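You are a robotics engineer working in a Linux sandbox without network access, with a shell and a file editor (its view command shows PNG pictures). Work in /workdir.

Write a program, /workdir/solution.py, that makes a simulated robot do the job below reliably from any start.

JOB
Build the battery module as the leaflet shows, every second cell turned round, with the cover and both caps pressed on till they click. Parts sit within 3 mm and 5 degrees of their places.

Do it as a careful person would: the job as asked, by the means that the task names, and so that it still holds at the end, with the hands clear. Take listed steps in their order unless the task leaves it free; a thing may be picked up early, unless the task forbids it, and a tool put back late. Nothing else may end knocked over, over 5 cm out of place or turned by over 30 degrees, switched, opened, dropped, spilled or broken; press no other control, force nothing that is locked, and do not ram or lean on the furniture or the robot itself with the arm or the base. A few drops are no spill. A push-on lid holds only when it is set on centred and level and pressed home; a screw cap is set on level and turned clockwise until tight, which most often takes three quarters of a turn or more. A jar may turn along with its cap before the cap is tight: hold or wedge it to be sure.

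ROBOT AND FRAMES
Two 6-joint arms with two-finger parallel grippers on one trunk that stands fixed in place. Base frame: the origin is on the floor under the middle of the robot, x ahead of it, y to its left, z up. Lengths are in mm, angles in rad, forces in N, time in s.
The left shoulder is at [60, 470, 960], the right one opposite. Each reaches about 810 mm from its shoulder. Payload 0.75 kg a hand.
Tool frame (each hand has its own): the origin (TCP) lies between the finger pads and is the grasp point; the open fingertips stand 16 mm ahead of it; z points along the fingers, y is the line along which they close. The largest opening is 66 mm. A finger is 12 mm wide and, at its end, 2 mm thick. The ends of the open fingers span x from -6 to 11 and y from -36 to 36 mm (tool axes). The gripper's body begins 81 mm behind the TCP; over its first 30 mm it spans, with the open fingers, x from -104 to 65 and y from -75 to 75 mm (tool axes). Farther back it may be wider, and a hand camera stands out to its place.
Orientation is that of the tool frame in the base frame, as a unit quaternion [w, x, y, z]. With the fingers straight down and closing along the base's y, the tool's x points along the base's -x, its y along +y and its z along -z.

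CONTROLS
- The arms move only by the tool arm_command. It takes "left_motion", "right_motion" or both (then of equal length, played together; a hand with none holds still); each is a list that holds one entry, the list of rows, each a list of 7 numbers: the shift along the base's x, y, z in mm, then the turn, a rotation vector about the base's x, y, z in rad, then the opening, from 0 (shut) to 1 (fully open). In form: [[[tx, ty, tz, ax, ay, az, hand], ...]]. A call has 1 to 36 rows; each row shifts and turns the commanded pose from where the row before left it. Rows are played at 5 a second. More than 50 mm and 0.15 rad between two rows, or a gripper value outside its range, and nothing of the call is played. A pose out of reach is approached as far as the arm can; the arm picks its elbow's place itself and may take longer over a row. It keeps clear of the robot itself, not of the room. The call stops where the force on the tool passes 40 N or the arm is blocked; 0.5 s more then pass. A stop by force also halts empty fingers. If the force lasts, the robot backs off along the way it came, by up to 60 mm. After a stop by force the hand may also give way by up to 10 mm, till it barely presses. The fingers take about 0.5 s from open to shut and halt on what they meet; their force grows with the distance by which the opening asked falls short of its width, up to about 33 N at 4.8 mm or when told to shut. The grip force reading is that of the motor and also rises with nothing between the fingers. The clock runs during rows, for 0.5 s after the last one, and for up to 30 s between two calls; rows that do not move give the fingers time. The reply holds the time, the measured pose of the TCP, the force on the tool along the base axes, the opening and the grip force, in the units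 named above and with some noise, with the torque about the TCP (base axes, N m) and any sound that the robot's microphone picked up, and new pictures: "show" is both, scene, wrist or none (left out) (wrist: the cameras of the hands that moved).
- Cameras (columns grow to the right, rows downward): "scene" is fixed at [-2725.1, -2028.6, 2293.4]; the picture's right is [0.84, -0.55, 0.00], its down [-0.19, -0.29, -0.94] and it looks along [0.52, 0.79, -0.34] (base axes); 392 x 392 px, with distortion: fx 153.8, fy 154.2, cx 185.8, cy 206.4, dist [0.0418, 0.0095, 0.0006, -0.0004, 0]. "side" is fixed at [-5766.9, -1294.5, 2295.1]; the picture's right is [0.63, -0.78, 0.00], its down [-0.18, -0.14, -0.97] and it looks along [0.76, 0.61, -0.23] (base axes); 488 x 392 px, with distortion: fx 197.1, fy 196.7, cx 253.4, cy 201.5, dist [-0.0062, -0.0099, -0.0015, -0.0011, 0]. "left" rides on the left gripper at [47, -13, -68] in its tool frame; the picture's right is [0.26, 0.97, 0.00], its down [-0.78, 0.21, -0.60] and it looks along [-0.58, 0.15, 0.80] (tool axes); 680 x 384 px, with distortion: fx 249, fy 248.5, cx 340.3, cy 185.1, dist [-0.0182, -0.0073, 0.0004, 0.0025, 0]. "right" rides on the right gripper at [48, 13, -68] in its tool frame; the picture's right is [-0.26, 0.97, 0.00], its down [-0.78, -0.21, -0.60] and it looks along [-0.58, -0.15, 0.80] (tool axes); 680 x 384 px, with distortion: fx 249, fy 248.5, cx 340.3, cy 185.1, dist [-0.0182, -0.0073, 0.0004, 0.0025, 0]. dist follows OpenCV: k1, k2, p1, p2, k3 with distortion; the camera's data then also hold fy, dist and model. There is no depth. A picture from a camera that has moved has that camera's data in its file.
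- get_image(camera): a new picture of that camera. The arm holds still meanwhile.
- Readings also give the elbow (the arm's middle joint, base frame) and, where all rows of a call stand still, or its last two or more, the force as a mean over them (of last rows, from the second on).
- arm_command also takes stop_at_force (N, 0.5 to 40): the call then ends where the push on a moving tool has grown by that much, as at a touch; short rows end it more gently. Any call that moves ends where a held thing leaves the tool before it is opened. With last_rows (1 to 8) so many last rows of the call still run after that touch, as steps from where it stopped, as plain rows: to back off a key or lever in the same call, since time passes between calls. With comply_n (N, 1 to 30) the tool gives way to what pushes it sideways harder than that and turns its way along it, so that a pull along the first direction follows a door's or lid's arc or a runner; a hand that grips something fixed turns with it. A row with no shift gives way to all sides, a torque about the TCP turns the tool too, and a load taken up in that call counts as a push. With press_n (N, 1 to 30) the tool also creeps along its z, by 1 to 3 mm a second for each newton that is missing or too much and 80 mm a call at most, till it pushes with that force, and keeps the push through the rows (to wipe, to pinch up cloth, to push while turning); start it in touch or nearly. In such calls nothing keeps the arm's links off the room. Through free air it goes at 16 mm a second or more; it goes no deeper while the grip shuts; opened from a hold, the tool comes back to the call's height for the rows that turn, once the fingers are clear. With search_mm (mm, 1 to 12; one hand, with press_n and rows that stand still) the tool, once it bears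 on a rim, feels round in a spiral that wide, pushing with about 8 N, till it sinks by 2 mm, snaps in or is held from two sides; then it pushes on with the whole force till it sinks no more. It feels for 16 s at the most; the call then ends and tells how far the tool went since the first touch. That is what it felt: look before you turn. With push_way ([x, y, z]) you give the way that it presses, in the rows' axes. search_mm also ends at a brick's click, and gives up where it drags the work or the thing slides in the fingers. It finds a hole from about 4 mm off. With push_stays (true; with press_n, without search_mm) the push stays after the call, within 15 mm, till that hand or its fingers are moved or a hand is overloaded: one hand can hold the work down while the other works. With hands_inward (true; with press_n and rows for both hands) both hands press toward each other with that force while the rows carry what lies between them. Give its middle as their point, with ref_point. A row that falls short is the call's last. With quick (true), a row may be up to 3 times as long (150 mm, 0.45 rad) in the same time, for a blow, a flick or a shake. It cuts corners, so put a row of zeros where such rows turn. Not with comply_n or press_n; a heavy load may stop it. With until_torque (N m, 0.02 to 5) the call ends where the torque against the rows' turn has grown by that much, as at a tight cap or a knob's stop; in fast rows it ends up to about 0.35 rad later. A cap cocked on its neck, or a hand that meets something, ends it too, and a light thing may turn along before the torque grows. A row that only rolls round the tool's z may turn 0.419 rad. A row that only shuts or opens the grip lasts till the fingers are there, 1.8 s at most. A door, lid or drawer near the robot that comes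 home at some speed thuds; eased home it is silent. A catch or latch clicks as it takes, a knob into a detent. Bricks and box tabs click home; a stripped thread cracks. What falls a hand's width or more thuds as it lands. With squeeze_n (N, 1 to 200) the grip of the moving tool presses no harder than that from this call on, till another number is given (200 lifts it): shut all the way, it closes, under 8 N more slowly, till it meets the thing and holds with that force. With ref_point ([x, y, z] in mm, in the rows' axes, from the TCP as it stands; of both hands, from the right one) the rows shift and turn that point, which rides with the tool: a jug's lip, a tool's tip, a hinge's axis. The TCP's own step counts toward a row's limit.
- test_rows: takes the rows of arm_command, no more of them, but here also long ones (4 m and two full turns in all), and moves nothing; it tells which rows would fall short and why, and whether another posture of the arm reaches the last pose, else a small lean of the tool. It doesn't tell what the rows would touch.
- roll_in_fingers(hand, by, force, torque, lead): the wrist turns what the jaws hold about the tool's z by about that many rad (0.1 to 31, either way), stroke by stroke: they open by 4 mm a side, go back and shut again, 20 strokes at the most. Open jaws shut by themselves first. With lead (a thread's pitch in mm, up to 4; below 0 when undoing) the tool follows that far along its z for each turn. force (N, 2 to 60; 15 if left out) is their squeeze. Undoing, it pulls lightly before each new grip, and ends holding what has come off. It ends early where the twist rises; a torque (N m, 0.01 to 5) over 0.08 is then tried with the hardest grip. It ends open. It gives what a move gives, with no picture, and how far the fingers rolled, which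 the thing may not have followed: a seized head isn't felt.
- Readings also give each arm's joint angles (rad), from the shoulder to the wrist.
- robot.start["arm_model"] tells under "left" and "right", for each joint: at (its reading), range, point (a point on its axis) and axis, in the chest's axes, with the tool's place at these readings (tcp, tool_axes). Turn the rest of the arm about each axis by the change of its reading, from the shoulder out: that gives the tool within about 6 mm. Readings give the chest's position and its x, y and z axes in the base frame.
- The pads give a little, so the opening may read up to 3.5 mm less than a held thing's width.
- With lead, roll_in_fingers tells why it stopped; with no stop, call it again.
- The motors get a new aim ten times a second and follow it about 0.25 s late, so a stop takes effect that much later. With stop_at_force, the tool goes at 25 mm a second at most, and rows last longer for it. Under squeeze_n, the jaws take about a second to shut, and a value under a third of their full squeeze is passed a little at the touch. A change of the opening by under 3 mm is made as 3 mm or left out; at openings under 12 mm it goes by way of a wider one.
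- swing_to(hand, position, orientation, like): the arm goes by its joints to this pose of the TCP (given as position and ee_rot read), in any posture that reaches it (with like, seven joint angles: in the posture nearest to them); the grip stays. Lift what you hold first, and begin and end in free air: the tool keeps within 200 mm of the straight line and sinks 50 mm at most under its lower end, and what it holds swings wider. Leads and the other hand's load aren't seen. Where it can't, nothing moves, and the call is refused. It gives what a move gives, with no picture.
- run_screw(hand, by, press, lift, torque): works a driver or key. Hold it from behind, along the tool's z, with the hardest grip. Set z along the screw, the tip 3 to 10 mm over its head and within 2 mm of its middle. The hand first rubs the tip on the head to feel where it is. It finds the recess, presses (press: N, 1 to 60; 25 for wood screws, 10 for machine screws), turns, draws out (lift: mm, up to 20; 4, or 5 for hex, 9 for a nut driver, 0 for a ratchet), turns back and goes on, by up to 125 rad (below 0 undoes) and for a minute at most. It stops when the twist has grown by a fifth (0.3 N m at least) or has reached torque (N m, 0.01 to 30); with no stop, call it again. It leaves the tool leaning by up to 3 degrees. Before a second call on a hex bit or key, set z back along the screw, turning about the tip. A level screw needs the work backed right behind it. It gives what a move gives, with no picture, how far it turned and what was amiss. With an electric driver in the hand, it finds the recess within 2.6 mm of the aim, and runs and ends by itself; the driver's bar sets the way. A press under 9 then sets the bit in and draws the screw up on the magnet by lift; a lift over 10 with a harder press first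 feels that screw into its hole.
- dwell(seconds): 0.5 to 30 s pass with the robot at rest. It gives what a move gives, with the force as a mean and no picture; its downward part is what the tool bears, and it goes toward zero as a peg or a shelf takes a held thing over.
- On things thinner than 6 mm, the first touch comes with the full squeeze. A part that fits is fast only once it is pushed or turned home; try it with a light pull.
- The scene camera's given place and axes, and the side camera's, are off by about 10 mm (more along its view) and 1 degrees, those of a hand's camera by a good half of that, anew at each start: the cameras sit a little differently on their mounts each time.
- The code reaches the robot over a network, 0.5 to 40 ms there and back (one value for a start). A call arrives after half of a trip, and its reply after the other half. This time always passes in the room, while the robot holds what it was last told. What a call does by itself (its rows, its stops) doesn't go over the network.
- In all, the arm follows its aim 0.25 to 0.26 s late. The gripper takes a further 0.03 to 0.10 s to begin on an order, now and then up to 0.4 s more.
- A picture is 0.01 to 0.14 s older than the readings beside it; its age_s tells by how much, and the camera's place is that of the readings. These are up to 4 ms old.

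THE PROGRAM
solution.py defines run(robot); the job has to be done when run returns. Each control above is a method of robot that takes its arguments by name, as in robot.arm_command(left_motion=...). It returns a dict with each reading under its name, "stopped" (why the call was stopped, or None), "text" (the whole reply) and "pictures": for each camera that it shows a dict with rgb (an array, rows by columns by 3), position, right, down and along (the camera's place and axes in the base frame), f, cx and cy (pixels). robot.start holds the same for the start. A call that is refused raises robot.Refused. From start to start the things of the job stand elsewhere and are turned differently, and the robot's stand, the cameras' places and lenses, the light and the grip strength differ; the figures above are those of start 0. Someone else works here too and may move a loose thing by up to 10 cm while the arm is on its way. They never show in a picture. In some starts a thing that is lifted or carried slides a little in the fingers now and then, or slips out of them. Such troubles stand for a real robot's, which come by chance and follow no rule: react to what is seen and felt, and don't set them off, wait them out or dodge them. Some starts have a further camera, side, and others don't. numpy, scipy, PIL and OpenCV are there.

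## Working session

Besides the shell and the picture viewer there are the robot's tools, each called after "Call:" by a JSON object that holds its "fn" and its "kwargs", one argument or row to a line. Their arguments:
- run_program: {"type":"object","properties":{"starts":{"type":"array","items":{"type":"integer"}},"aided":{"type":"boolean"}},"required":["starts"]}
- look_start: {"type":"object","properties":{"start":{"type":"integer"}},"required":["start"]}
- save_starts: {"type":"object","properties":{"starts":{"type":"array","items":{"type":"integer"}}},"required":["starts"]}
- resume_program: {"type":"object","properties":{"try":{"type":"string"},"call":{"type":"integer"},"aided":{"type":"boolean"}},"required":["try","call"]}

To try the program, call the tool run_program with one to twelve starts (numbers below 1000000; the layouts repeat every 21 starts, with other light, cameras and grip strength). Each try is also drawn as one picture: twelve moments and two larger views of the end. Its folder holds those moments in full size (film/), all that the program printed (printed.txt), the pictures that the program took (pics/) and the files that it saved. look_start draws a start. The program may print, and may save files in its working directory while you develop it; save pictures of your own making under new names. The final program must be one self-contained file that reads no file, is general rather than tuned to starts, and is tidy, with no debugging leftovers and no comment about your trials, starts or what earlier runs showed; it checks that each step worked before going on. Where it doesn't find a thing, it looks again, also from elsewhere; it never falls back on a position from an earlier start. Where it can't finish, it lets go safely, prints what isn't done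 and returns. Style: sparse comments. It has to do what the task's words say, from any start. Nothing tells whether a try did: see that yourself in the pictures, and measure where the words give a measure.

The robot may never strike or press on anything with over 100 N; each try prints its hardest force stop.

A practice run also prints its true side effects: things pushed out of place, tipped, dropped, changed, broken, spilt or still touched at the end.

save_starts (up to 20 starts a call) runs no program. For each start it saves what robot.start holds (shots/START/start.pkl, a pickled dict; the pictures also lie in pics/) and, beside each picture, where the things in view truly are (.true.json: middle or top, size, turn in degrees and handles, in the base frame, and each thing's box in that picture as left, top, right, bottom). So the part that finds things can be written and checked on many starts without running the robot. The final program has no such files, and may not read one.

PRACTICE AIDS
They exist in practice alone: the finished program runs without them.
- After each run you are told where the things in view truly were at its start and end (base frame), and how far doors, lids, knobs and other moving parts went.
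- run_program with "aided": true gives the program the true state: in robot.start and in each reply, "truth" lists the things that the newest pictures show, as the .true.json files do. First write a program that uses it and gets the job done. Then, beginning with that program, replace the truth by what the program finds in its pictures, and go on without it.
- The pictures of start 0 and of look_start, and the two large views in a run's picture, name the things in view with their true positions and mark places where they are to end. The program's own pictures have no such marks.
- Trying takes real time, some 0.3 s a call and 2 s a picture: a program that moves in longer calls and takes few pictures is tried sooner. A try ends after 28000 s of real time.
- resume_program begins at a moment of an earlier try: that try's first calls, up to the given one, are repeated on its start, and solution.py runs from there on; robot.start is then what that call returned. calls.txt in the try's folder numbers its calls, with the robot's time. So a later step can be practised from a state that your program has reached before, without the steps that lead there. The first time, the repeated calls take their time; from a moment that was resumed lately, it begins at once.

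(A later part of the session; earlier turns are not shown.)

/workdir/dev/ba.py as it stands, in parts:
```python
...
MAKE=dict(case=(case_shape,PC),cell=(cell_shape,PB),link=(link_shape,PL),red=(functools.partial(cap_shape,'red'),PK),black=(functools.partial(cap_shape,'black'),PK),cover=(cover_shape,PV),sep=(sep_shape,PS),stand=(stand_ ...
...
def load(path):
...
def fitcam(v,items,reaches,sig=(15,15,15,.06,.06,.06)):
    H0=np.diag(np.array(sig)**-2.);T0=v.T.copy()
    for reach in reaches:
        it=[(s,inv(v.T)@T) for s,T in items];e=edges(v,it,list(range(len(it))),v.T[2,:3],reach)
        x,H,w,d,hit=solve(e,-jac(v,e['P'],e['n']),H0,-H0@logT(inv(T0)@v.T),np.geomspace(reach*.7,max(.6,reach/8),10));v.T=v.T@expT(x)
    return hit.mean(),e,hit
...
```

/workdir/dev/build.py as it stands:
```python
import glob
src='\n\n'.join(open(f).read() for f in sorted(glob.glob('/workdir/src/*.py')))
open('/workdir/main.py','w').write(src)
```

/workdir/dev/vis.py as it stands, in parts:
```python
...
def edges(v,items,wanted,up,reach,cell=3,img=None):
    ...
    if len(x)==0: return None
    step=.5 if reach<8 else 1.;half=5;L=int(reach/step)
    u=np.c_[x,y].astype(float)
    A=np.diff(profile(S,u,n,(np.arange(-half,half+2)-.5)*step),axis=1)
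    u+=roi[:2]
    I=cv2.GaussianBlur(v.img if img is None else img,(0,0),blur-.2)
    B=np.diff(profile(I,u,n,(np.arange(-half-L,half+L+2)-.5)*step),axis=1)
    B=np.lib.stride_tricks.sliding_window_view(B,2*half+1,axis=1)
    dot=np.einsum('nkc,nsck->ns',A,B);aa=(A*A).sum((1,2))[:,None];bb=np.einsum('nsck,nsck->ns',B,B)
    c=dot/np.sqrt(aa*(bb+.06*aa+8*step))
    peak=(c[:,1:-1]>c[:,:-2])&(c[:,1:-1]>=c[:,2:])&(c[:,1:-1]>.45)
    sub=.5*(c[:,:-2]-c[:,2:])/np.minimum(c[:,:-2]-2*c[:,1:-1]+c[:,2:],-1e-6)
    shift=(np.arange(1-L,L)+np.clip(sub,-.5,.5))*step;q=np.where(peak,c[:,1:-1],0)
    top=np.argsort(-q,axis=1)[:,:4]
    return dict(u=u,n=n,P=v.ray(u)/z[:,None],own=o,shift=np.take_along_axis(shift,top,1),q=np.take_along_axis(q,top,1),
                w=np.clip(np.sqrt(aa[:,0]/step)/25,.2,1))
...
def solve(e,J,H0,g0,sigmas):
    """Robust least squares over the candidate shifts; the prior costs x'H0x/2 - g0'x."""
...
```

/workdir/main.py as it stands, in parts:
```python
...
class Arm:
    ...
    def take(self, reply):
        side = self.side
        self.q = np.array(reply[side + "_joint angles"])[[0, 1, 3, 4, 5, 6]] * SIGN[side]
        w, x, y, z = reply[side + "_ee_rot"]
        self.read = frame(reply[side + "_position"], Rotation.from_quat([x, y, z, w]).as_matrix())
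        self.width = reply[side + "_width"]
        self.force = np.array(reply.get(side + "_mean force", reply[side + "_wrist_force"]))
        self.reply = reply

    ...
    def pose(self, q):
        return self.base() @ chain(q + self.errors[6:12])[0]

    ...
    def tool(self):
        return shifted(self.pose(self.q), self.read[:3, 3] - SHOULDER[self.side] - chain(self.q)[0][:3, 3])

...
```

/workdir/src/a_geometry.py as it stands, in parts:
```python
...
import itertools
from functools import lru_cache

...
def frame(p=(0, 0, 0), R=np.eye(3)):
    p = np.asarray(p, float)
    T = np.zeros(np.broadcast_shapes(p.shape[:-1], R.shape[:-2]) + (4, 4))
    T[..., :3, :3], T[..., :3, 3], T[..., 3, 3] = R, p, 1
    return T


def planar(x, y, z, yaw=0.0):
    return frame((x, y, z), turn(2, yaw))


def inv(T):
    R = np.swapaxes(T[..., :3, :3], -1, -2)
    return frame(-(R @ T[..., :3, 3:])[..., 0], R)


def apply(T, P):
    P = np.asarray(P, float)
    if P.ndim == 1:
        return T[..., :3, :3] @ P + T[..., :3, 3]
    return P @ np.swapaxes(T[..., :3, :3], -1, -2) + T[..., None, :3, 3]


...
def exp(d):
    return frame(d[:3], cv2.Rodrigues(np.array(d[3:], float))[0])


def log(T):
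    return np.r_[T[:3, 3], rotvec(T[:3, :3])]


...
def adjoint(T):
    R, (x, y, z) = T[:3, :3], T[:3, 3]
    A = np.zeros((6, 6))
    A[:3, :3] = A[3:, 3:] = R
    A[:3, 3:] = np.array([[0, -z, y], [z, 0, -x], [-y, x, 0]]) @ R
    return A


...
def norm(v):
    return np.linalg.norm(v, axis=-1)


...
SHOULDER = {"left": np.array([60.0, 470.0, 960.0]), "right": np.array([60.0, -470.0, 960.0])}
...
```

View /tmp/m.png

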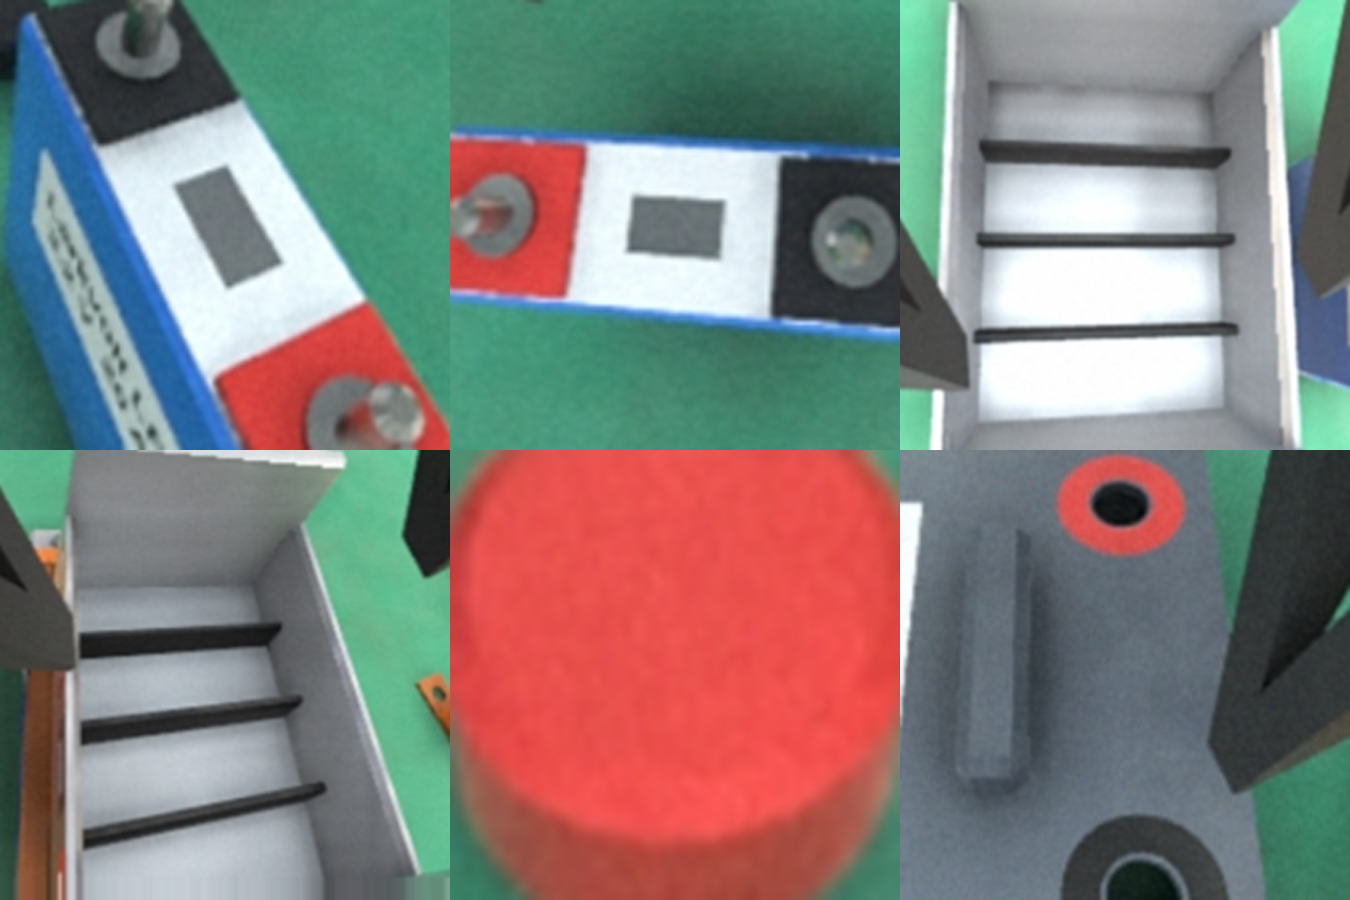

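```bash
cd /workdir && cat > src/b_shapes.py <<'E'
# ---------------------------------------------------------------- shapes of the parts

PAINT = dict(mat=(70, 145, 108), blue=(38, 105, 205), red=(215, 55, 50), black=(38, 38, 40), white=(225, 225, 225),
             vent=(105, 105, 108), steel=(140, 140, 138), case=(160, 160, 160), floor=(190, 190, 195),
             wood=(185, 105, 45), yellow=(230, 215, 95), orange=(245, 140, 55), copper=(170, 95, 48),
             cover=(95, 98, 110), handle=(75, 78, 88), pit=(35, 60, 45), ring=(55, 55, 60), hole=(12, 12, 12))
PAINTS = list(PAINT)
PITCH, POST = 33.0, 30.0


def hull(points, paint):
    points = np.asarray(points, float)
    solid, faces, seen = ConvexHull(points), [], []
    for plane in solid.equations:
        if all(np.abs(plane - other).max() > 1e-4 for other in seen):
            seen.append(plane)
            V = points[solid.vertices]
            V = V[np.abs(V @ plane[:3] + plane[3]) < 1e-4]
            D = V - V.mean(0)
            faces.append((V[np.argsort(np.arctan2(D @ np.cross(plane[:3], D[0]), D @ D[0]))], paint))
    return faces


def corners(x0, x1, y0, y1, z0, z1):
    return np.array(list(itertools.product((x0, x1), (y0, y1), (z0, z1))), float)


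def box(x0, x1, y0, y1, z0, z1, paint):
    return hull(corners(x0, x1, y0, y1, z0, z1), paint)


def stack(levels, paint):
    return hull([(a * x, b * y, z) for x, y, z in levels for a in (1, -1) for b in (1, -1)], paint)


def circle(x, y, z, r, n):
    a = np.arange(n) * 2 * np.pi / n
    return np.c_[x + r * np.cos(a), y + r * np.sin(a), np.full(n, z)]


def lathe(x, levels, paint, n):
    return hull(np.vstack([circle(x, 0, z, r, n) for r, z in levels]), paint)


def patch(x0, x1, y0, y1, z, paint):
    return [(np.array([(x0, y0, z), (x1, y0, z), (x1, y1, z), (x0, y1, z)], float), paint)]


def sticker(x0, y0, x1, y1, z0, z1, paint):
    return [(np.array([(x0, y0, z0), (x0, y0, z1), (x1, y1, z1), (x1, y1, z0)], float), paint)]


class Shape:
    """Flat faces to draw, and boxes to keep clear of. The origin is the middle of the foot."""

    def __init__(self, faces, boxes, turns):
        self.vertices = np.vstack([V for V, _ in faces])
        self.cuts = np.cumsum([0] + [len(V) for V, _ in faces])
        normals = np.array([np.cross(V, np.roll(V, -1, 0)).sum(0) for V, _ in faces])
        self.normals = normals / norm(normals)[:, None]
        self.paints = np.array([PAINTS.index(paint) for _, paint in faces])
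        self.boxes = np.array(boxes, float).reshape(-1, 3, 2)
        self.turns = turns  # how many yaws look alike; 0: all
        self.low, self.high = self.vertices.min(0), self.vertices.max(0)
        self.middle = (self.low + self.high) / 2


def case_shape():
    faces = patch(-48, 48, -66, 66, 2, "floor") + box(-58.5, 58.5, -100, 100, -8, 0, "case")
    boxes = [(-59, 59, -100, 100, -8, 0), (-59, 59, -82, 82, 0, 10), (-46, 46, -64, 64, 0, 23)]
    for s in (1, -1):
        end = [(72, 0), (72, 98.4), (70.4, 100), (66.5, 100), (64, 97.5), (64, 0)]
        faces += hull([(x, s * y, z) for x in (-49.5, 49.5) for y, z in end], "case")
        side = [(49.5, 0), (49.5, 61), (49, 61), (47.2, 59.3), (47.2, 0)]
        faces += hull([(s * x, y, z) for y in (-64, 64) for x, z in side], "case")
        faces += box(s * 49.5, s * 59, -81.6, 81.6, 0, 10.2, "wood") + box(-59, 59, s * 72, s * 81.6, 0, 10.2, "wood")
        boxes += [(-49.5, 49.5, s * 68 - 4, s * 68 + 4, 0, 100), (s * 48 - 1.5, s * 48 + 1.5, -64, 64, 0, 61)]
    for y in (-PITCH, 0, PITCH):
        faces += box(-47.2, 47.2, y - 1.2, y + 1.2, 0, 23.2, "black")
    for k in range(4):
        y = (1.5 - k) * PITCH
        faces += sticker(-49.7, y - 12, -49.7, y + 12, 33.6, 56.2, "red" if k % 2 else "black")
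        faces += sticker(-49.8, y - 6.5, -49.8, y + 6.5, 43.4, 46.4, "white")
        faces += sticker(-49.8, y - 1.5, -49.8, y + 1.5, 38.4, 51.4, "white") * (k % 2)
    return Shape(faces, boxes, 1)


def cell_shape():
    faces = box(-45, 45, -14, 14, 0, 93, "blue") + patch(-17, 17, -12.7, 12.7, 95, "white")
    faces += patch(-8, 8, -4.5, 4.5, 95.2, "vent")
    boxes = [(-45, 45, -14, 14, 0, 95.5)]
    for s, paint in ((1, "red"), (-1, "black")):
        faces += box(s * 17, s * 43.5, -12.6, 12.6, 93, 95.6, paint) + [(circle(s * POST, 0, 98.5, 6.6, 20), "steel")]
        faces += lathe(s * POST, [(3.2, 95), (3.2, 109.5), (1.7, 111)], "steel", 8)
        faces += sticker(s * 30.4, s * 14.1, -s * 30.4, s * 14.1, 46.3, 77.1, "white")
        boxes.append((s * POST - 3, s * POST + 3, -3, 3, 95, 111))
    return Shape(faces, boxes, 1)


def separator_shape():
    faces = box(-44.5, 44.5, -1.5, 1.5, 0, 74.3, "yellow")
    faces += stack([(12, 1.5, 74.3), (12, 1.5, 90.3), (9.4, 1.5, 93)], "yellow")
    return Shape(faces, [(-44.5, 44.5, -1.5, 1.5, 0, 74.3), (-12, 12, -1.5, 1.5, 74, 93)], 2)


def stand_shape():
    faces = box(-35, 35, -85, 85, 0, 5.8, "wood")
    for y, s in itertools.product((-60, 0, 60), (1, -1)):
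        faces += box(-34.7, 34.7, y + s * 2, y + s * 9.2, 5.8, 30, "wood")
    return Shape(faces, [(-35, 35, -85, 85, 0, 30)], 2)


def link_shape():
    faces = box(-26, 26, -9, 9, 0, 3.1, "copper") + stack([(8.1, 9.1, 3.1), (8.1, 9.1, 14.7), (6.8, 7.8, 16)], "orange")
    faces += [(circle(s * PITCH / 2, 0, 3.2, 4.1, 12), "pit") for s in (1, -1)]
    return Shape(faces, [(-26, 26, -9, 9, 0, 3), (-8, 8, -9, 9, 3, 16)], 2)


def cover_shape():
    faces = box(-53.5, 53.5, -76, 76, 0, 33.2, "cover") + patch(21.7, 44.5, -50.3, 50.3, 33.3, "white")
    faces += stack([(7, 28, 33.2), (7, 28, 48), (4, 28, 51)], "handle")
    for s, paint in ((1, "ring"), (-1, "red")):
        faces += [(circle(-POST, s * 1.5 * PITCH, 33.3, 16.5, 24), paint)]
        faces += [(circle(-POST, s * 1.5 * PITCH, 33.4, 7.1, 16), "hole")]
    return Shape(faces, [(-53.5, 53.5, -76, 76, 0, 33.2), (-7, 7, -28, 28, 33, 51)], 1)


def cap_shape(paint):
    faces = lathe(0, [(12, 5.2), (12, 19.8), (9.8, 22)], paint, 20) + lathe(0, [(5.5, 0), (5.5, 5.2)], paint, 10)
    return Shape(faces, [(-10.5, 10.5, -10.5, 10.5, 0, 22)], 0)


def joined(shape, others):
    faces = [(apply(T, s.vertices[a:b]), PAINTS[paint]) for s, T in [(shape, frame())] + others
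             for a, b, paint in zip(s.cuts, s.cuts[1:], s.paints)]
    return Shape(faces, shape.boxes, shape.turns)


SHAPES = {"case": case_shape(), "cell": cell_shape(), "separator": separator_shape(), "stand": stand_shape(),
          "link": link_shape(), "cover": cover_shape(), "black cap": cap_shape("black"), "red cap": cap_shape("red")}
RACK = [planar(0, y, 6) for y in (-60, 0, 60)]
SHAPES["rack"] = joined(SHAPES["stand"], [(SHAPES["separator"], T) for T in RACK])

# Edges of a finger in the tool frame, with y counted from its pad.
FINGER = np.array([[(8.87, 2.27, 16), (20.12, 26.28, -40)], [(-0.78, -0.08, 16), (8.87, -0.08, 16)],
                   [(-29.29, 7.83, -62), (-0.78, -0.12, 16)]])
KNUCKLE = np.array([(x, y, z) for y in (5, 28) for x, z in ((20, -38), (27, -44), (30, -52), (29, -62))]
                   + [(-29, 8, -62), (-29, 20, -62)], float)
E
cat > src/c_vision.py <<'E'
# ---------------------------------------------------------------- pictures

def sample(image, u):
    u = u.astype(np.float32)
    return cv2.remap(image, u[..., 0], u[..., 1], cv2.INTER_LINEAR, borderMode=cv2.BORDER_REPLICATE)


class Lens:
    def __init__(self, fx, fy, cx, cy, width, height):
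        self.focal, self.centre, self.size = np.array([fx, fy]), np.array([cx, cy]), np.array([width, height])

    def pixel(self, P):
        return self.focal * P[..., :2] / np.maximum(P[..., 2:], 5) + self.centre

    def ray(self, u):
        return np.concatenate([(u - self.centre) / self.focal, np.ones(u.shape[:-1] + (1,))], -1)

    def shift(self, P, n):
        """Pixels that the points P move along n for a small shift and turn in the camera frame."""
        a = n * self.focal / P[:, 2:]
        a = np.c_[a, -(a * P[:, :2]).sum(1) / P[:, 2]]
        return np.c_[a, np.cross(P, a)]

    def window(self, shape, T, pad):
        P = apply(T, shape.vertices)
        u = self.pixel(P)
        low = np.clip(np.floor(u.min(0)) - pad, 0, self.size).astype(int)
        high = np.clip(np.ceil(u.max(0)) + pad, 0, self.size).astype(int)
        return (low, high) if (high - low).min() > 12 and P[:, 2].max() > 20 else None

    def outside_fingers(self, mount, width):
        covered = np.zeros(self.size[::-1], np.uint8)
        blade = np.vstack([FINGER.reshape(-1, 3), (20, 5, -40)])
        for s, P in itertools.product((1, -1), (blade, KNUCKLE)):
            u = self.pixel(apply(inv(mount), (P + (0, width / 2, 0)) * (1, s, 1)))
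            cv2.fillConvexPoly(covered, cv2.convexHull(np.rint(u).astype(np.int32)), 1)
        return cv2.dilate(covered, np.ones((5, 5), np.uint8)) == 0

    def draw(self, items, low, high, fine=2):
        """Draws (shape, pose in the camera frame) pairs: inverse depth, a face per pixel, and the faces."""
        us, vs = (np.float32(a - 0.5 + (np.arange((b - a) * fine) + 0.5) / fine) for a, b in zip(low, high))
        depth, index = np.zeros((len(vs), len(us)), np.float32), np.zeros((len(vs), len(us)), np.int16)
        faces = [(-1, 0, 0.0, 0.0, 0.0)]
        for owner, (shape, T) in enumerate(items):
            V, N = apply(T, shape.vertices), shape.normals @ T[:3, :3].T
            U = self.pixel(V)
            if (U.max(0) < low).any() or (U.min(0) > high).any():
                continue
            offset = (N * V[shape.cuts[:-1]]).sum(1)
            for i in np.flatnonzero(offset < -1e-3):
                P, u = V[shape.cuts[i]:shape.cuts[i + 1]], U[shape.cuts[i]:shape.cuts[i + 1]]
                if P[:, 2].min() < 8:
                    u = self.pixel(cut_near(P, 8))
                    if len(u) < 3:
                        continue
                (a0, b0), (a1, b1) = u.min(0), u.max(0)
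                (a0, a1), (b0, b1) = us.searchsorted((a0, a1)), vs.searchsorted((b0, b1))
                if a0 >= a1 or b0 >= b1:
                    continue
                X, Y, e = us[a0:a1], vs[b0:b1, None], np.concatenate([u[1:], u[:1]]) - u
                cross = u[:, 0] + (Y - u[:, 1]) * (e[:, 0] / np.where(e[:, 1] == 0, 1, e[:, 1]))
                left = np.where(e[:, 1] > 1e-9, cross, -np.inf).max(1, keepdims=True)
                right = np.where(e[:, 1] < -1e-9, cross, np.inf).min(1, keepdims=True)
                n = N[i] / offset[i]
                z = (np.float32((X - self.centre[0]) * n[0] / self.focal[0])
                     + np.float32((Y - self.centre[1]) * n[1] / self.focal[1] + n[2]))
                front = (X >= left) & (X < right) & (z > depth[b0:b1, a0:a1])
                np.copyto(depth[b0:b1, a0:a1], z, where=front)
                index[b0:b1, a0:a1][front] = len(faces)
                faces.append((owner, shape.paints[i], *N[i]))
        return depth, index, np.array(faces)


def cut_near(P, near):
    kept = []
    for a, b in zip(P, np.roll(P, -1, 0)):
        if a[2] >= near:
            kept.append(a)
        if (a[2] >= near) != (b[2] >= near):
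            kept.append(a + (b - a) * (near - a[2]) / (b[2] - a[2]))
    return np.reshape(kept, (-1, 3))


class View(Lens):
    """A hand camera's picture with the distortion taken out."""

    def __init__(self, picture):
        super().__init__(picture["f"], picture["fy"], picture["cx"], picture["cy"], *picture["rgb"].shape[1::-1])
        K = np.array([[self.focal[0], 0, self.centre[0]], [0, self.focal[1], self.centre[1]], [0, 0, 1]])
        x, y = cv2.initUndistortRectifyMap(K, np.array(picture["dist"], float), None, K, self.size.tolist(), cv2.CV_32FC1)
        self.image = cv2.remap(np.float32(picture["rgb"]), x, y, cv2.INTER_CUBIC, borderMode=cv2.BORDER_REPLICATE)
        self.image = np.clip(self.image, 0, 255)
        self.free = (x > 1) & (x < self.size[0] - 2) & (y > 1) & (y < self.size[1] - 2)
        U, _, V = np.linalg.svd(np.array([picture["right"], picture["down"], picture["along"]]).T)
        self.read = frame(picture["position"], U @ V)
        self.smooth = {blur: cv2.GaussianBlur(self.image, (0, 0), blur) for blur in (0.6, 1.1)}
        self.pose = None

    def edges(self, items, reach):
        """Points on the drawn edges of the first item, and shifts along their normals that suit the picture."""
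        window = self.window(*items[0], 8)
        if window is None:
            return None
        low, high = window
        depth, index, faces = self.draw(items, low, high)
        shade = 0.72 + 0.28 * np.clip(faces[:, 2:] @ self.pose[2, :3], -0.5, 1)
        shade[0] = 1
        colours = np.float32(np.array(list(PAINT.values()))[faces[:, 1].astype(int)] * shade[:, None])
        drawn = cv2.resize(colours.take(index, 0), (high - low).tolist(), interpolation=cv2.INTER_AREA)
        blur, step = (0.6, 0.5) if reach < 8 else (1.1, 1.0)
        drawn = cv2.GaussianBlur(drawn, (0, 0), blur + 0.4)
        gx, gy = (cv2.Sobel(drawn, cv2.CV_32F, *d, scale=1 / 8) for d in ((1, 0), (0, 1)))
        xx, yy, xy = (cv2.blur((a * b).sum(2), (3, 3)) for a, b in ((gx, gx), (gy, gy), (gx, gy)))
        g = np.sqrt((gx * gx + gy * gy).sum(2)) * (np.hypot(xx - yy, 2 * xy) > 0.8 * (xx + yy))
        g *= cv2.erode(np.uint8(self.free[low[1]:high[1], low[0]:high[0]]), np.ones((7, 7), np.uint8))
        g[:4] = g[-4:] = g[:, :4] = g[:, -4:] = 0
        y, x = np.nonzero(g > 5)
        angle = np.arctan2(2 * xy[y, x], xx[y, x] - yy[y, x]) / 2
        n = np.c_[np.cos(angle), np.sin(angle)]
        dx, dy = np.rint(n).astype(int).T
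        keep = (g[y, x] >= g[y + dy, x + dx]) & (g[y, x] > g[y - dy, x - dx])
        keep &= np.where(np.abs(n[:, 0]) > np.abs(n[:, 1]), y, x) % (2 if (high - low).prod() < 1e4 else 3) == 0
        u = np.c_[x, y].astype(float)
        a, b = (tuple(np.rint(2 * u + 0.5 + s * 2.2 * n).astype(int).T[::-1]) for s in (1, -1))
        keep &= faces[np.where(depth[a] > depth[b], index[a], index[b]), 0] == 0
        if keep.sum() < 6:
            return None
        z = np.maximum(depth[a], depth[b])
        z = np.where(np.abs(depth[a] - depth[b]) < 0.02 * z, (depth[a] + depth[b]) / 2, z)
        u, n, z = u[keep], n[keep], z[keep]

        def slopes(image, at, count):
            along = at[:, None] + (np.arange(-count, count + 2) - 0.5)[:, None] * step * n[:, None]
            return np.diff(sum(sample(image, along + k * n[:, None, ::-1] * (1, -1)) for k in (-1, 0, 1)) / 3, axis=1)

        span = int(reach / step)
        A = slopes(drawn, u, 5)
        B = np.lib.stride_tricks.sliding_window_view(slopes(self.smooth[blur], u + low, 5 + span), 11, axis=1)
        aa, bb = (A * A).sum((1, 2))[:, None], np.einsum("nsck,nsck->ns", B, B)
        c = np.einsum("nkc,nsck->ns", A, B) / np.sqrt(aa * (bb + 0.06 * aa + 8 * step))
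        before, mid, after = c[:, :-2], c[:, 1:-1], c[:, 2:]
        quality = np.where((mid > before) & (mid >= after) & (mid > 0.45), mid, 0)
        fraction = np.clip(0.5 * (before - after) / np.minimum(before - 2 * mid + after, -1e-6), -0.5, 0.5)
        top = np.argsort(-quality, axis=1)[:, :4]
        shifts = np.take_along_axis((np.arange(1 - span, span) + fraction) * step, top, 1)
        weight = np.clip(np.sqrt(aa[:, 0] / step) / 25, 0.2, 1)
        return self.shift(self.ray(u + low) / z[:, None], n), shifts, np.take_along_axis(quality, top, 1), weight

    def fit(self, shape, expected, spread, others, reaches, start=None):
        """Fits a pose (camera frame) to the edges; spread is the covariance of the expected one, in its own frame."""
        prior, T = np.linalg.inv(spread), expected if start is None else start
        for reach in reaches:
            found = self.edges([(shape, T)] + others, reach)
            if found is None:
                return None
            J, shifts, quality, weight = found
            J, pull, x = J @ adjoint(T), prior @ log(inv(T) @ expected), np.zeros(6)
            for sigma in np.geomspace(0.7 * reach, max(0.6, reach / 8), 8):
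                p = quality ** 2 * np.exp(-((shifts - (J @ x)[:, None]) / sigma) ** 2 / 2)
                total = p.sum(1)
                w = weight * total / (total + 0.15) * quality.max(1) / max(sigma, 1) ** 2
                H, g = J.T @ (J * w[:, None]), J.T @ (w * (p * shifts).sum(1) / np.maximum(total, 1e-12))
                x = np.linalg.solve(H + prior, g + pull)
            T = T @ exp(x)
        hits = ((np.abs(shifts - (J @ x)[:, None]) < 1.2) & (quality > 0.6)).any(1)
        return Fit(T, H, g - H @ x, np.average(hits, weights=weight), hits.sum())

    def find_mount(self, mount, width):
        """Where the camera sits on the hand, from the outline of the open fingers, and how well that fits."""
        P, D = [], []
        for s in (1, -1):
            for (a, b), t in zip(FINGER, (np.linspace(0.04, 0.7, 16), np.linspace(0.25, 0.75, 5), np.linspace(0.3, 0.95, 16))):
                P.append((a + (b - a) * t[:, None] + (0, width / 2, 0)) * (1, s, 1))
                D.append(np.tile((b - a) * (s, 1, s) * 1e-3, (len(t), 1)))
        P, D, bright = np.vstack(P), np.vstack(D), self.smooth[0.6].max(2)

        def outline(x):
            T = inv(mount @ exp(x))
            u = self.pixel(apply(T, P))
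            t = self.pixel(apply(T, P + D)) - u
            return apply(T, P), u, t[:, ::-1] * (1, -1) / norm(t)[:, None]

        C, u, n = outline(np.zeros(6))
        grid = np.mgrid[-13:14, -13:14, -22:23:2].reshape(3, -1).T
        score = []
        for part in np.array_split(grid, 16):
            U = self.pixel(C - part[:, None])
            score.append(np.clip(np.log((sample(bright, U + 3 * n) + 10) / (sample(bright, U - 3 * n) + 10)), -0.1, 0.6).mean(1))
        x = np.r_[grid[np.concatenate(score).argmax()], 0.0, 0.0, 0.0]
        prior = np.diag(np.array([4, 4, 6, 0.009, 0.009, 0.009]) ** -2.0)
        for reach in (8, 5, 3, 3, 3):
            C, u, n = outline(x)
            s = np.arange(-reach, reach + 0.1, 0.5)
            d = np.diff(sample(bright, u[:, None] + s[:, None] * n[:, None]), axis=1)
            k = d[:, 1:-1].argmax(1) + 1
            before, mid, after = (d[np.arange(len(k)), k + i] for i in (-1, 0, 1))
            r = s[k] + 0.25 + 0.5 * np.clip(0.5 * (before - after) / np.minimum(before - 2 * mid + after, -1e-6), -0.5, 0.5)
            J, dx = -self.shift(C, n), np.zeros(6)
            seen = (mid > 4) & (u[:, 0] > 3) & (u < self.size - 4).all(1)
            for sigma in (reach / 2, reach / 4, 0.5):
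                w = 4 * seen / (1 + ((r - J @ dx) / sigma) ** 2)
                dx = np.linalg.solve(J.T @ (J * w[:, None]) + prior, J.T @ (w * r) - prior @ x)
            x += dx
        return mount @ exp(x), ((np.abs(r - J @ dx) < 0.8) & seen).mean()


Fit = namedtuple("Fit", "pose information gradient match hits")
E
sed -i 's/^from functools import lru_cache/from collections import namedtuple\nfrom functools import lru_cache/' src/a_geometry.py && python3 dev/build.py && cat > dev/data.py <<'E'
import sys,pickle,time,os; sys.path.insert(0,'/workdir'); sys.path.insert(0,'/workdir/dev')
import numpy as np
np.set_printoptions(precision=2,suppress=True,linewidth=200)
from main import *
from PIL import Image
KIND={'module case':'case','slim prismatic cell':'cell','push-on link':'link','red terminal cap':'red cap','black terminal cap':'black cap','module cover':'cover','cell separator':'separator','separator stand':'stand'}
def tpose(t):
    k=KIND[t['name']];return k,planar(t['centre'][0],t['centre'][1],t['foot_top_z'][0],np.radians(t['yaw']+(0 if k=='link' else 90)))
def overlay(v,items,sc=1,roi=None):
    im=cv2.resize(np.uint8(v.image),None,fx=sc,fy=sc,interpolation=cv2.INTER_CUBIC)
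    d,i,f=v.draw(items,np.zeros(2,int),v.size,sc);k=(f[:,0]*100+f[:,1]+np.round(f[:,2:]@[1.3,2.1,3.7])*1000)[i]
    im[(np.diff(k,axis=0,append=k[-1:])!=0)|(np.diff(k,axis=1,append=k[:,-1:])!=0)]=(255,0,255)
    im=im[::-1,::-1]
    if roi: im=im[roi[1]*sc:roi[3]*sc,roi[0]*sc:roi[2]*sc]
    return np.ascontiguousarray(im)
def montage(ims,cols,path='/tmp/m.png'):
    ims=list(ims)+[ims[0]*0]*(-len(ims)%cols)
    Image.fromarray(np.vstack([np.hstack(ims[i:i+cols]) for i in range(0,len(ims),cols)])).save(path)
E
cat > /tmp/c2.py <<'E'
from data import *
import ba,json,glob
SHP={k:m(**{**p,**pickle.load(open('/workdir/dev/par.pkl','rb'))[k]}) for k,(m,p) in ba.MAKE.items()}
out=[]
for s in range(21):
    st=pickle.load(open(f'/workdir/shots/{s}/start.pkl','rb'))
    for h in SHOULDER:
        tr=[t for t in json.load(open(f'/workdir/shots/{s}/pics/000_{h}.true.json'))['things'] if t['name'] in KIND]
        v=View(st['pictures'][h]);w,x,y,z=st[h+'_ee_rot'];tool=frame(st[h+'_position'],Rotation.from_quat([x,y,z,w]).as_matrix())
        M,sc=v.find_mount(inv(tool)@v.read,st[h+'_width']);v.free&=v.outside_fingers(M,st[h+'_width'])
        o=ba.View(st['pictures'][h]);o.free=v.free;o.T=tool@M
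        try: m=ba.fitcam(o,[(SHP[k],T) for k,T in map(ba.tpose,tr)],(40,30,20,12,6,3))[0]
        except Exception as e: m=0
        print(s,h[0],round(sc,2),round(m,2),end=' | ')
        if m<.5: continue
        d,i,f=v.draw([(SHAPES[k],inv(o.T)@T) for k,T in map(tpose,tr)],np.zeros(2,int),v.size,1);p=f[:,1].astype(np.uint8)[i]
        k=np.ones((3,3),np.uint8);pure=(cv2.erode(p,k)==cv2.dilate(p,k))&v.free
        near=cv2.dilate(np.uint8(p>0),np.ones((25,25),np.uint8))>0
        out.append((s,h,{n:v.smooth[.6][pure&(p==j)&near] for j,n in enumerate(PAINTS)}))
pickle.dump(out,open('/tmp/cols.pkl','wb'))
E
cd dev && PYTHONPATH=/workdir/dev python3 /tmp/c2.py && python3 - <<'E'
import pickle,numpy as np,cv2
np.set_printoptions(precision=2,suppress=True,linewidth=200)
D=pickle.load(open('/tmp/cols.pkl','rb'));print();print(len(D))
print('mat medians',np.percentile([np.median(d['mat'],0) for s,h,d in D],[0,10,50,90,100],axis=0).round())
for n in D[0][2]:
    P=[];V=[]
    for s,h,d in D:
        x=d[n]
        if len(x)>5: x=x[np.random.choice(len(x),200)];P.append(x);V.append(x.max(1)/np.median(d['mat'][:,1]))
    if not P: continue
    P=np.vstack(P);V=np.concatenate(V);H=cv2.cvtColor(np.float32(P[None]/255),cv2.COLOR_RGB2HSV)[0]
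    if n in('red',): H[:,0]=(H[:,0]+180)%360-180
    pc=[3,15,50,85,97];print(n.ljust(7),len(P)//200,'hue',np.percentile(H[:,0],pc).round(),'sat',np.percentile(H[:,1],pc),'v',np.percentile(V,pc))
E
```

```text
Traceback (most recent call last):
  File "/tmp/c2.py", line 1, in <module>
    from data import *
  File "/workdir/dev/data.py", line 4, in <module>
    from main import *
  File "/workdir/main.py", line 11, in <module>
    import cv2
ModuleNotFoundError: No module named 'cv2'
```

```bash
cd /workdir/dev && echo $PYTHONPATH && cp /tmp/c2.py c2.py && python3 c2.py && cat > colstat.py <<'E'
import pickle,numpy as np,cv2
np.set_printoptions(precision=2,suppress=True,linewidth=200)
D=pickle.load(open('/tmp/cols.pkl','rb'));print();print(len(D))
print('mat medians',np.percentile([np.median(d['mat'],0) for s,h,d in D],[0,10,50,90,100],axis=0).round().tolist())
for n in D[0][2]:
    P=[];V=[]
    for s,h,d in D:
        x=d[n]
        if len(x)>5: x=x[np.random.choice(len(x),200)];P.append(x);V.append(x.max(1)/np.median(d['mat'][:,1]))
    if not P: continue
    P=np.vstack(P);V=np.concatenate(V);H=cv2.cvtColor(np.float32(P[None]/255),cv2.COLOR_RGB2HSV)[0]
    if n in('red',): H[:,0]=(H[:,0]+180)%360-180
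    pc=[3,15,50,85,97];print(n.ljust(7),len(P)//200,'hue',np.percentile(H[:,0],pc).round(),'sat',np.percentile(H[:,1],pc),'v',np.percentile(V,pc))
E
python3 colstat.py
```

```text
0 l 1.0 0.94 | 0 r 0.99 0.66 | 1 l 1.0 0.9 | 1 r 0.96 0.94 | 2 l 0.93 0.89 | 2 r 0.93 0.94 | 3 l 0.96 0.93 | 3 r 0.97 0.94 | 4 l 0.97 0.89 | 4 r 1.0 0.92 | 5 l 0.96 0.86 | 5 r 1.0 0.89 | 6 l 0.99 0.83 | 6 r 0.99 0.9 | 7 l 0.95 0.86 | 7 r 0.97 0.84 | 8 l 0.95 0.9 | 8 r 0.93 0.9 | 9 l 1.0 0.89 | 9 r 0.99 0.84 | 10 l 0.93 0.87 | 10 r 0.99 0.89 | 11 l 0.99 0.87 | 11 r 0.99 0.95 | 12 l 0.91 0.85 | 12 r 0.93 0.91 | 13 l 0.99 0.83 | 13 r 0.92 0.85 | 14 l 1.0 0.86 | 14 r 0.97 0.89 | 15 l 0.99 0.87 | 15 r 0.99 0.91 | 16 l 0.96 0.87 | 16 r 0.97 0.89 | 17 l 0.96 0.88 | 17 r 0.99 0.87 | 18 l 0.93 0.93 | 18 r 0.93 0.92 | 19 l 0.96 0.92 | 19 r 0.96 0.86 | 20 l 1.0 0.83 | 20 r 1.0 0.92 | 
42
mat medians [[54.0, 108.0, 84.0], [61.0, 117.0, 91.0], [69.0, 133.0, 103.0], [89.0, 162.0, 128.0], [116.0, 210.0, 165.0]]
mat     42 hue [110. 147. 152. 158. 163.] sat [0.14 0.42 0.47 0.51 0.54] v [0.64 0.8  1.   1.14 1.23]
blue    40 hue [ 90. 200. 211. 213. 216.] sat [0.05 0.16 0.74 0.8  0.82] v [0.67 0.89 1.09 1.31 1.54]
red     41 hue [-26.  -4.   1.   5.   9.] sat [0.26 0.49 0.63 0.7  0.74] v [0.88 1.18 1.51 1.67 1.81]
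black   40 hue [ 12.  52. 211. 241. 338.] sat [0.01 0.03 0.08 0.22 0.34] v [0.17 0.26 0.46 0.67 1.12]
white   41 hue [  8.  23. 180. 255. 348.] sat [0.   0.   0.02 0.05 0.11] v [1.29 1.62 1.82 1.97 2.04]
vent    37 hue [ 15.  40. 201. 238. 318.] sat [0.   0.01 0.04 0.08 0.14] v [0.85 0.93 1.09 1.23 1.44]
steel   37 hue [  2.   7. 124. 332. 358.] sat [0.01 0.03 0.1  0.29 0.46] v [0.53 0.79 1.04 1.27 1.41]
case    39 hue [ 17.  31. 111. 219. 296.] sat [0.01 0.03 0.08 0.31 0.46] v [0.59 0.69 0.84 1.16 1.37]
floor   28 hue [ 16.  92. 203. 233. 318.] sat [0.01 0.02 0.04 0.07 0.15] v [0.64 0.73 0.88 1.06 1.18]
wood    39 hue [21. 23. 24. 27. 33.] sat [0.5  0.61 0.7  0.78 0.83] v [0.61 0.79 1.01 1.17 1.31]
yellow  36 hue [30. 46. 50. 55. 65.] sat [0.32 0.54 0.62 0.66 0.75] v [0.4  0.95 1.39 1.6  1.71]
orange  26 hue [22. 24. 26. 29. 42.] sat [0.47 0.57 0.7  0.82 0.9 ] v [0.94 1.19 1.56 1.86 2.01]
copper  25 hue [19. 23. 27. 33. 39.] sat [0.41 0.49 0.56 0.65 0.75] v [0.6  0.74 0.92 1.15 1.44]
cover   25 hue [ 68. 155. 200. 226. 264.] sat [0.02 0.05 0.11 0.21 0.29] v [0.34 0.42 0.75 0.93 1.03]
handle  20 hue [187. 207. 221. 238. 280.] sat [0.01 0.03 0.09 0.19 0.24] v [0.37 0.46 0.69 0.91 1.03]
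pit     14 hue [ 41.  56.  96. 131. 142.] sat [0.22 0.25 0.29 0.37 0.47] v [0.48 0.54 0.71 0.79 0.83]
ring    18 hue [ 16. 186. 215. 295. 343.] sat [0.01 0.02 0.05 0.12 0.19] v [0.37 0.41 0.48 0.55 0.64]
hole    17 hue [  1.   3. 182. 349. 359.] sat [0.01 0.07 0.34 0.71 0.76] v [0.06 0.11 0.24 0.43 0.56]
```

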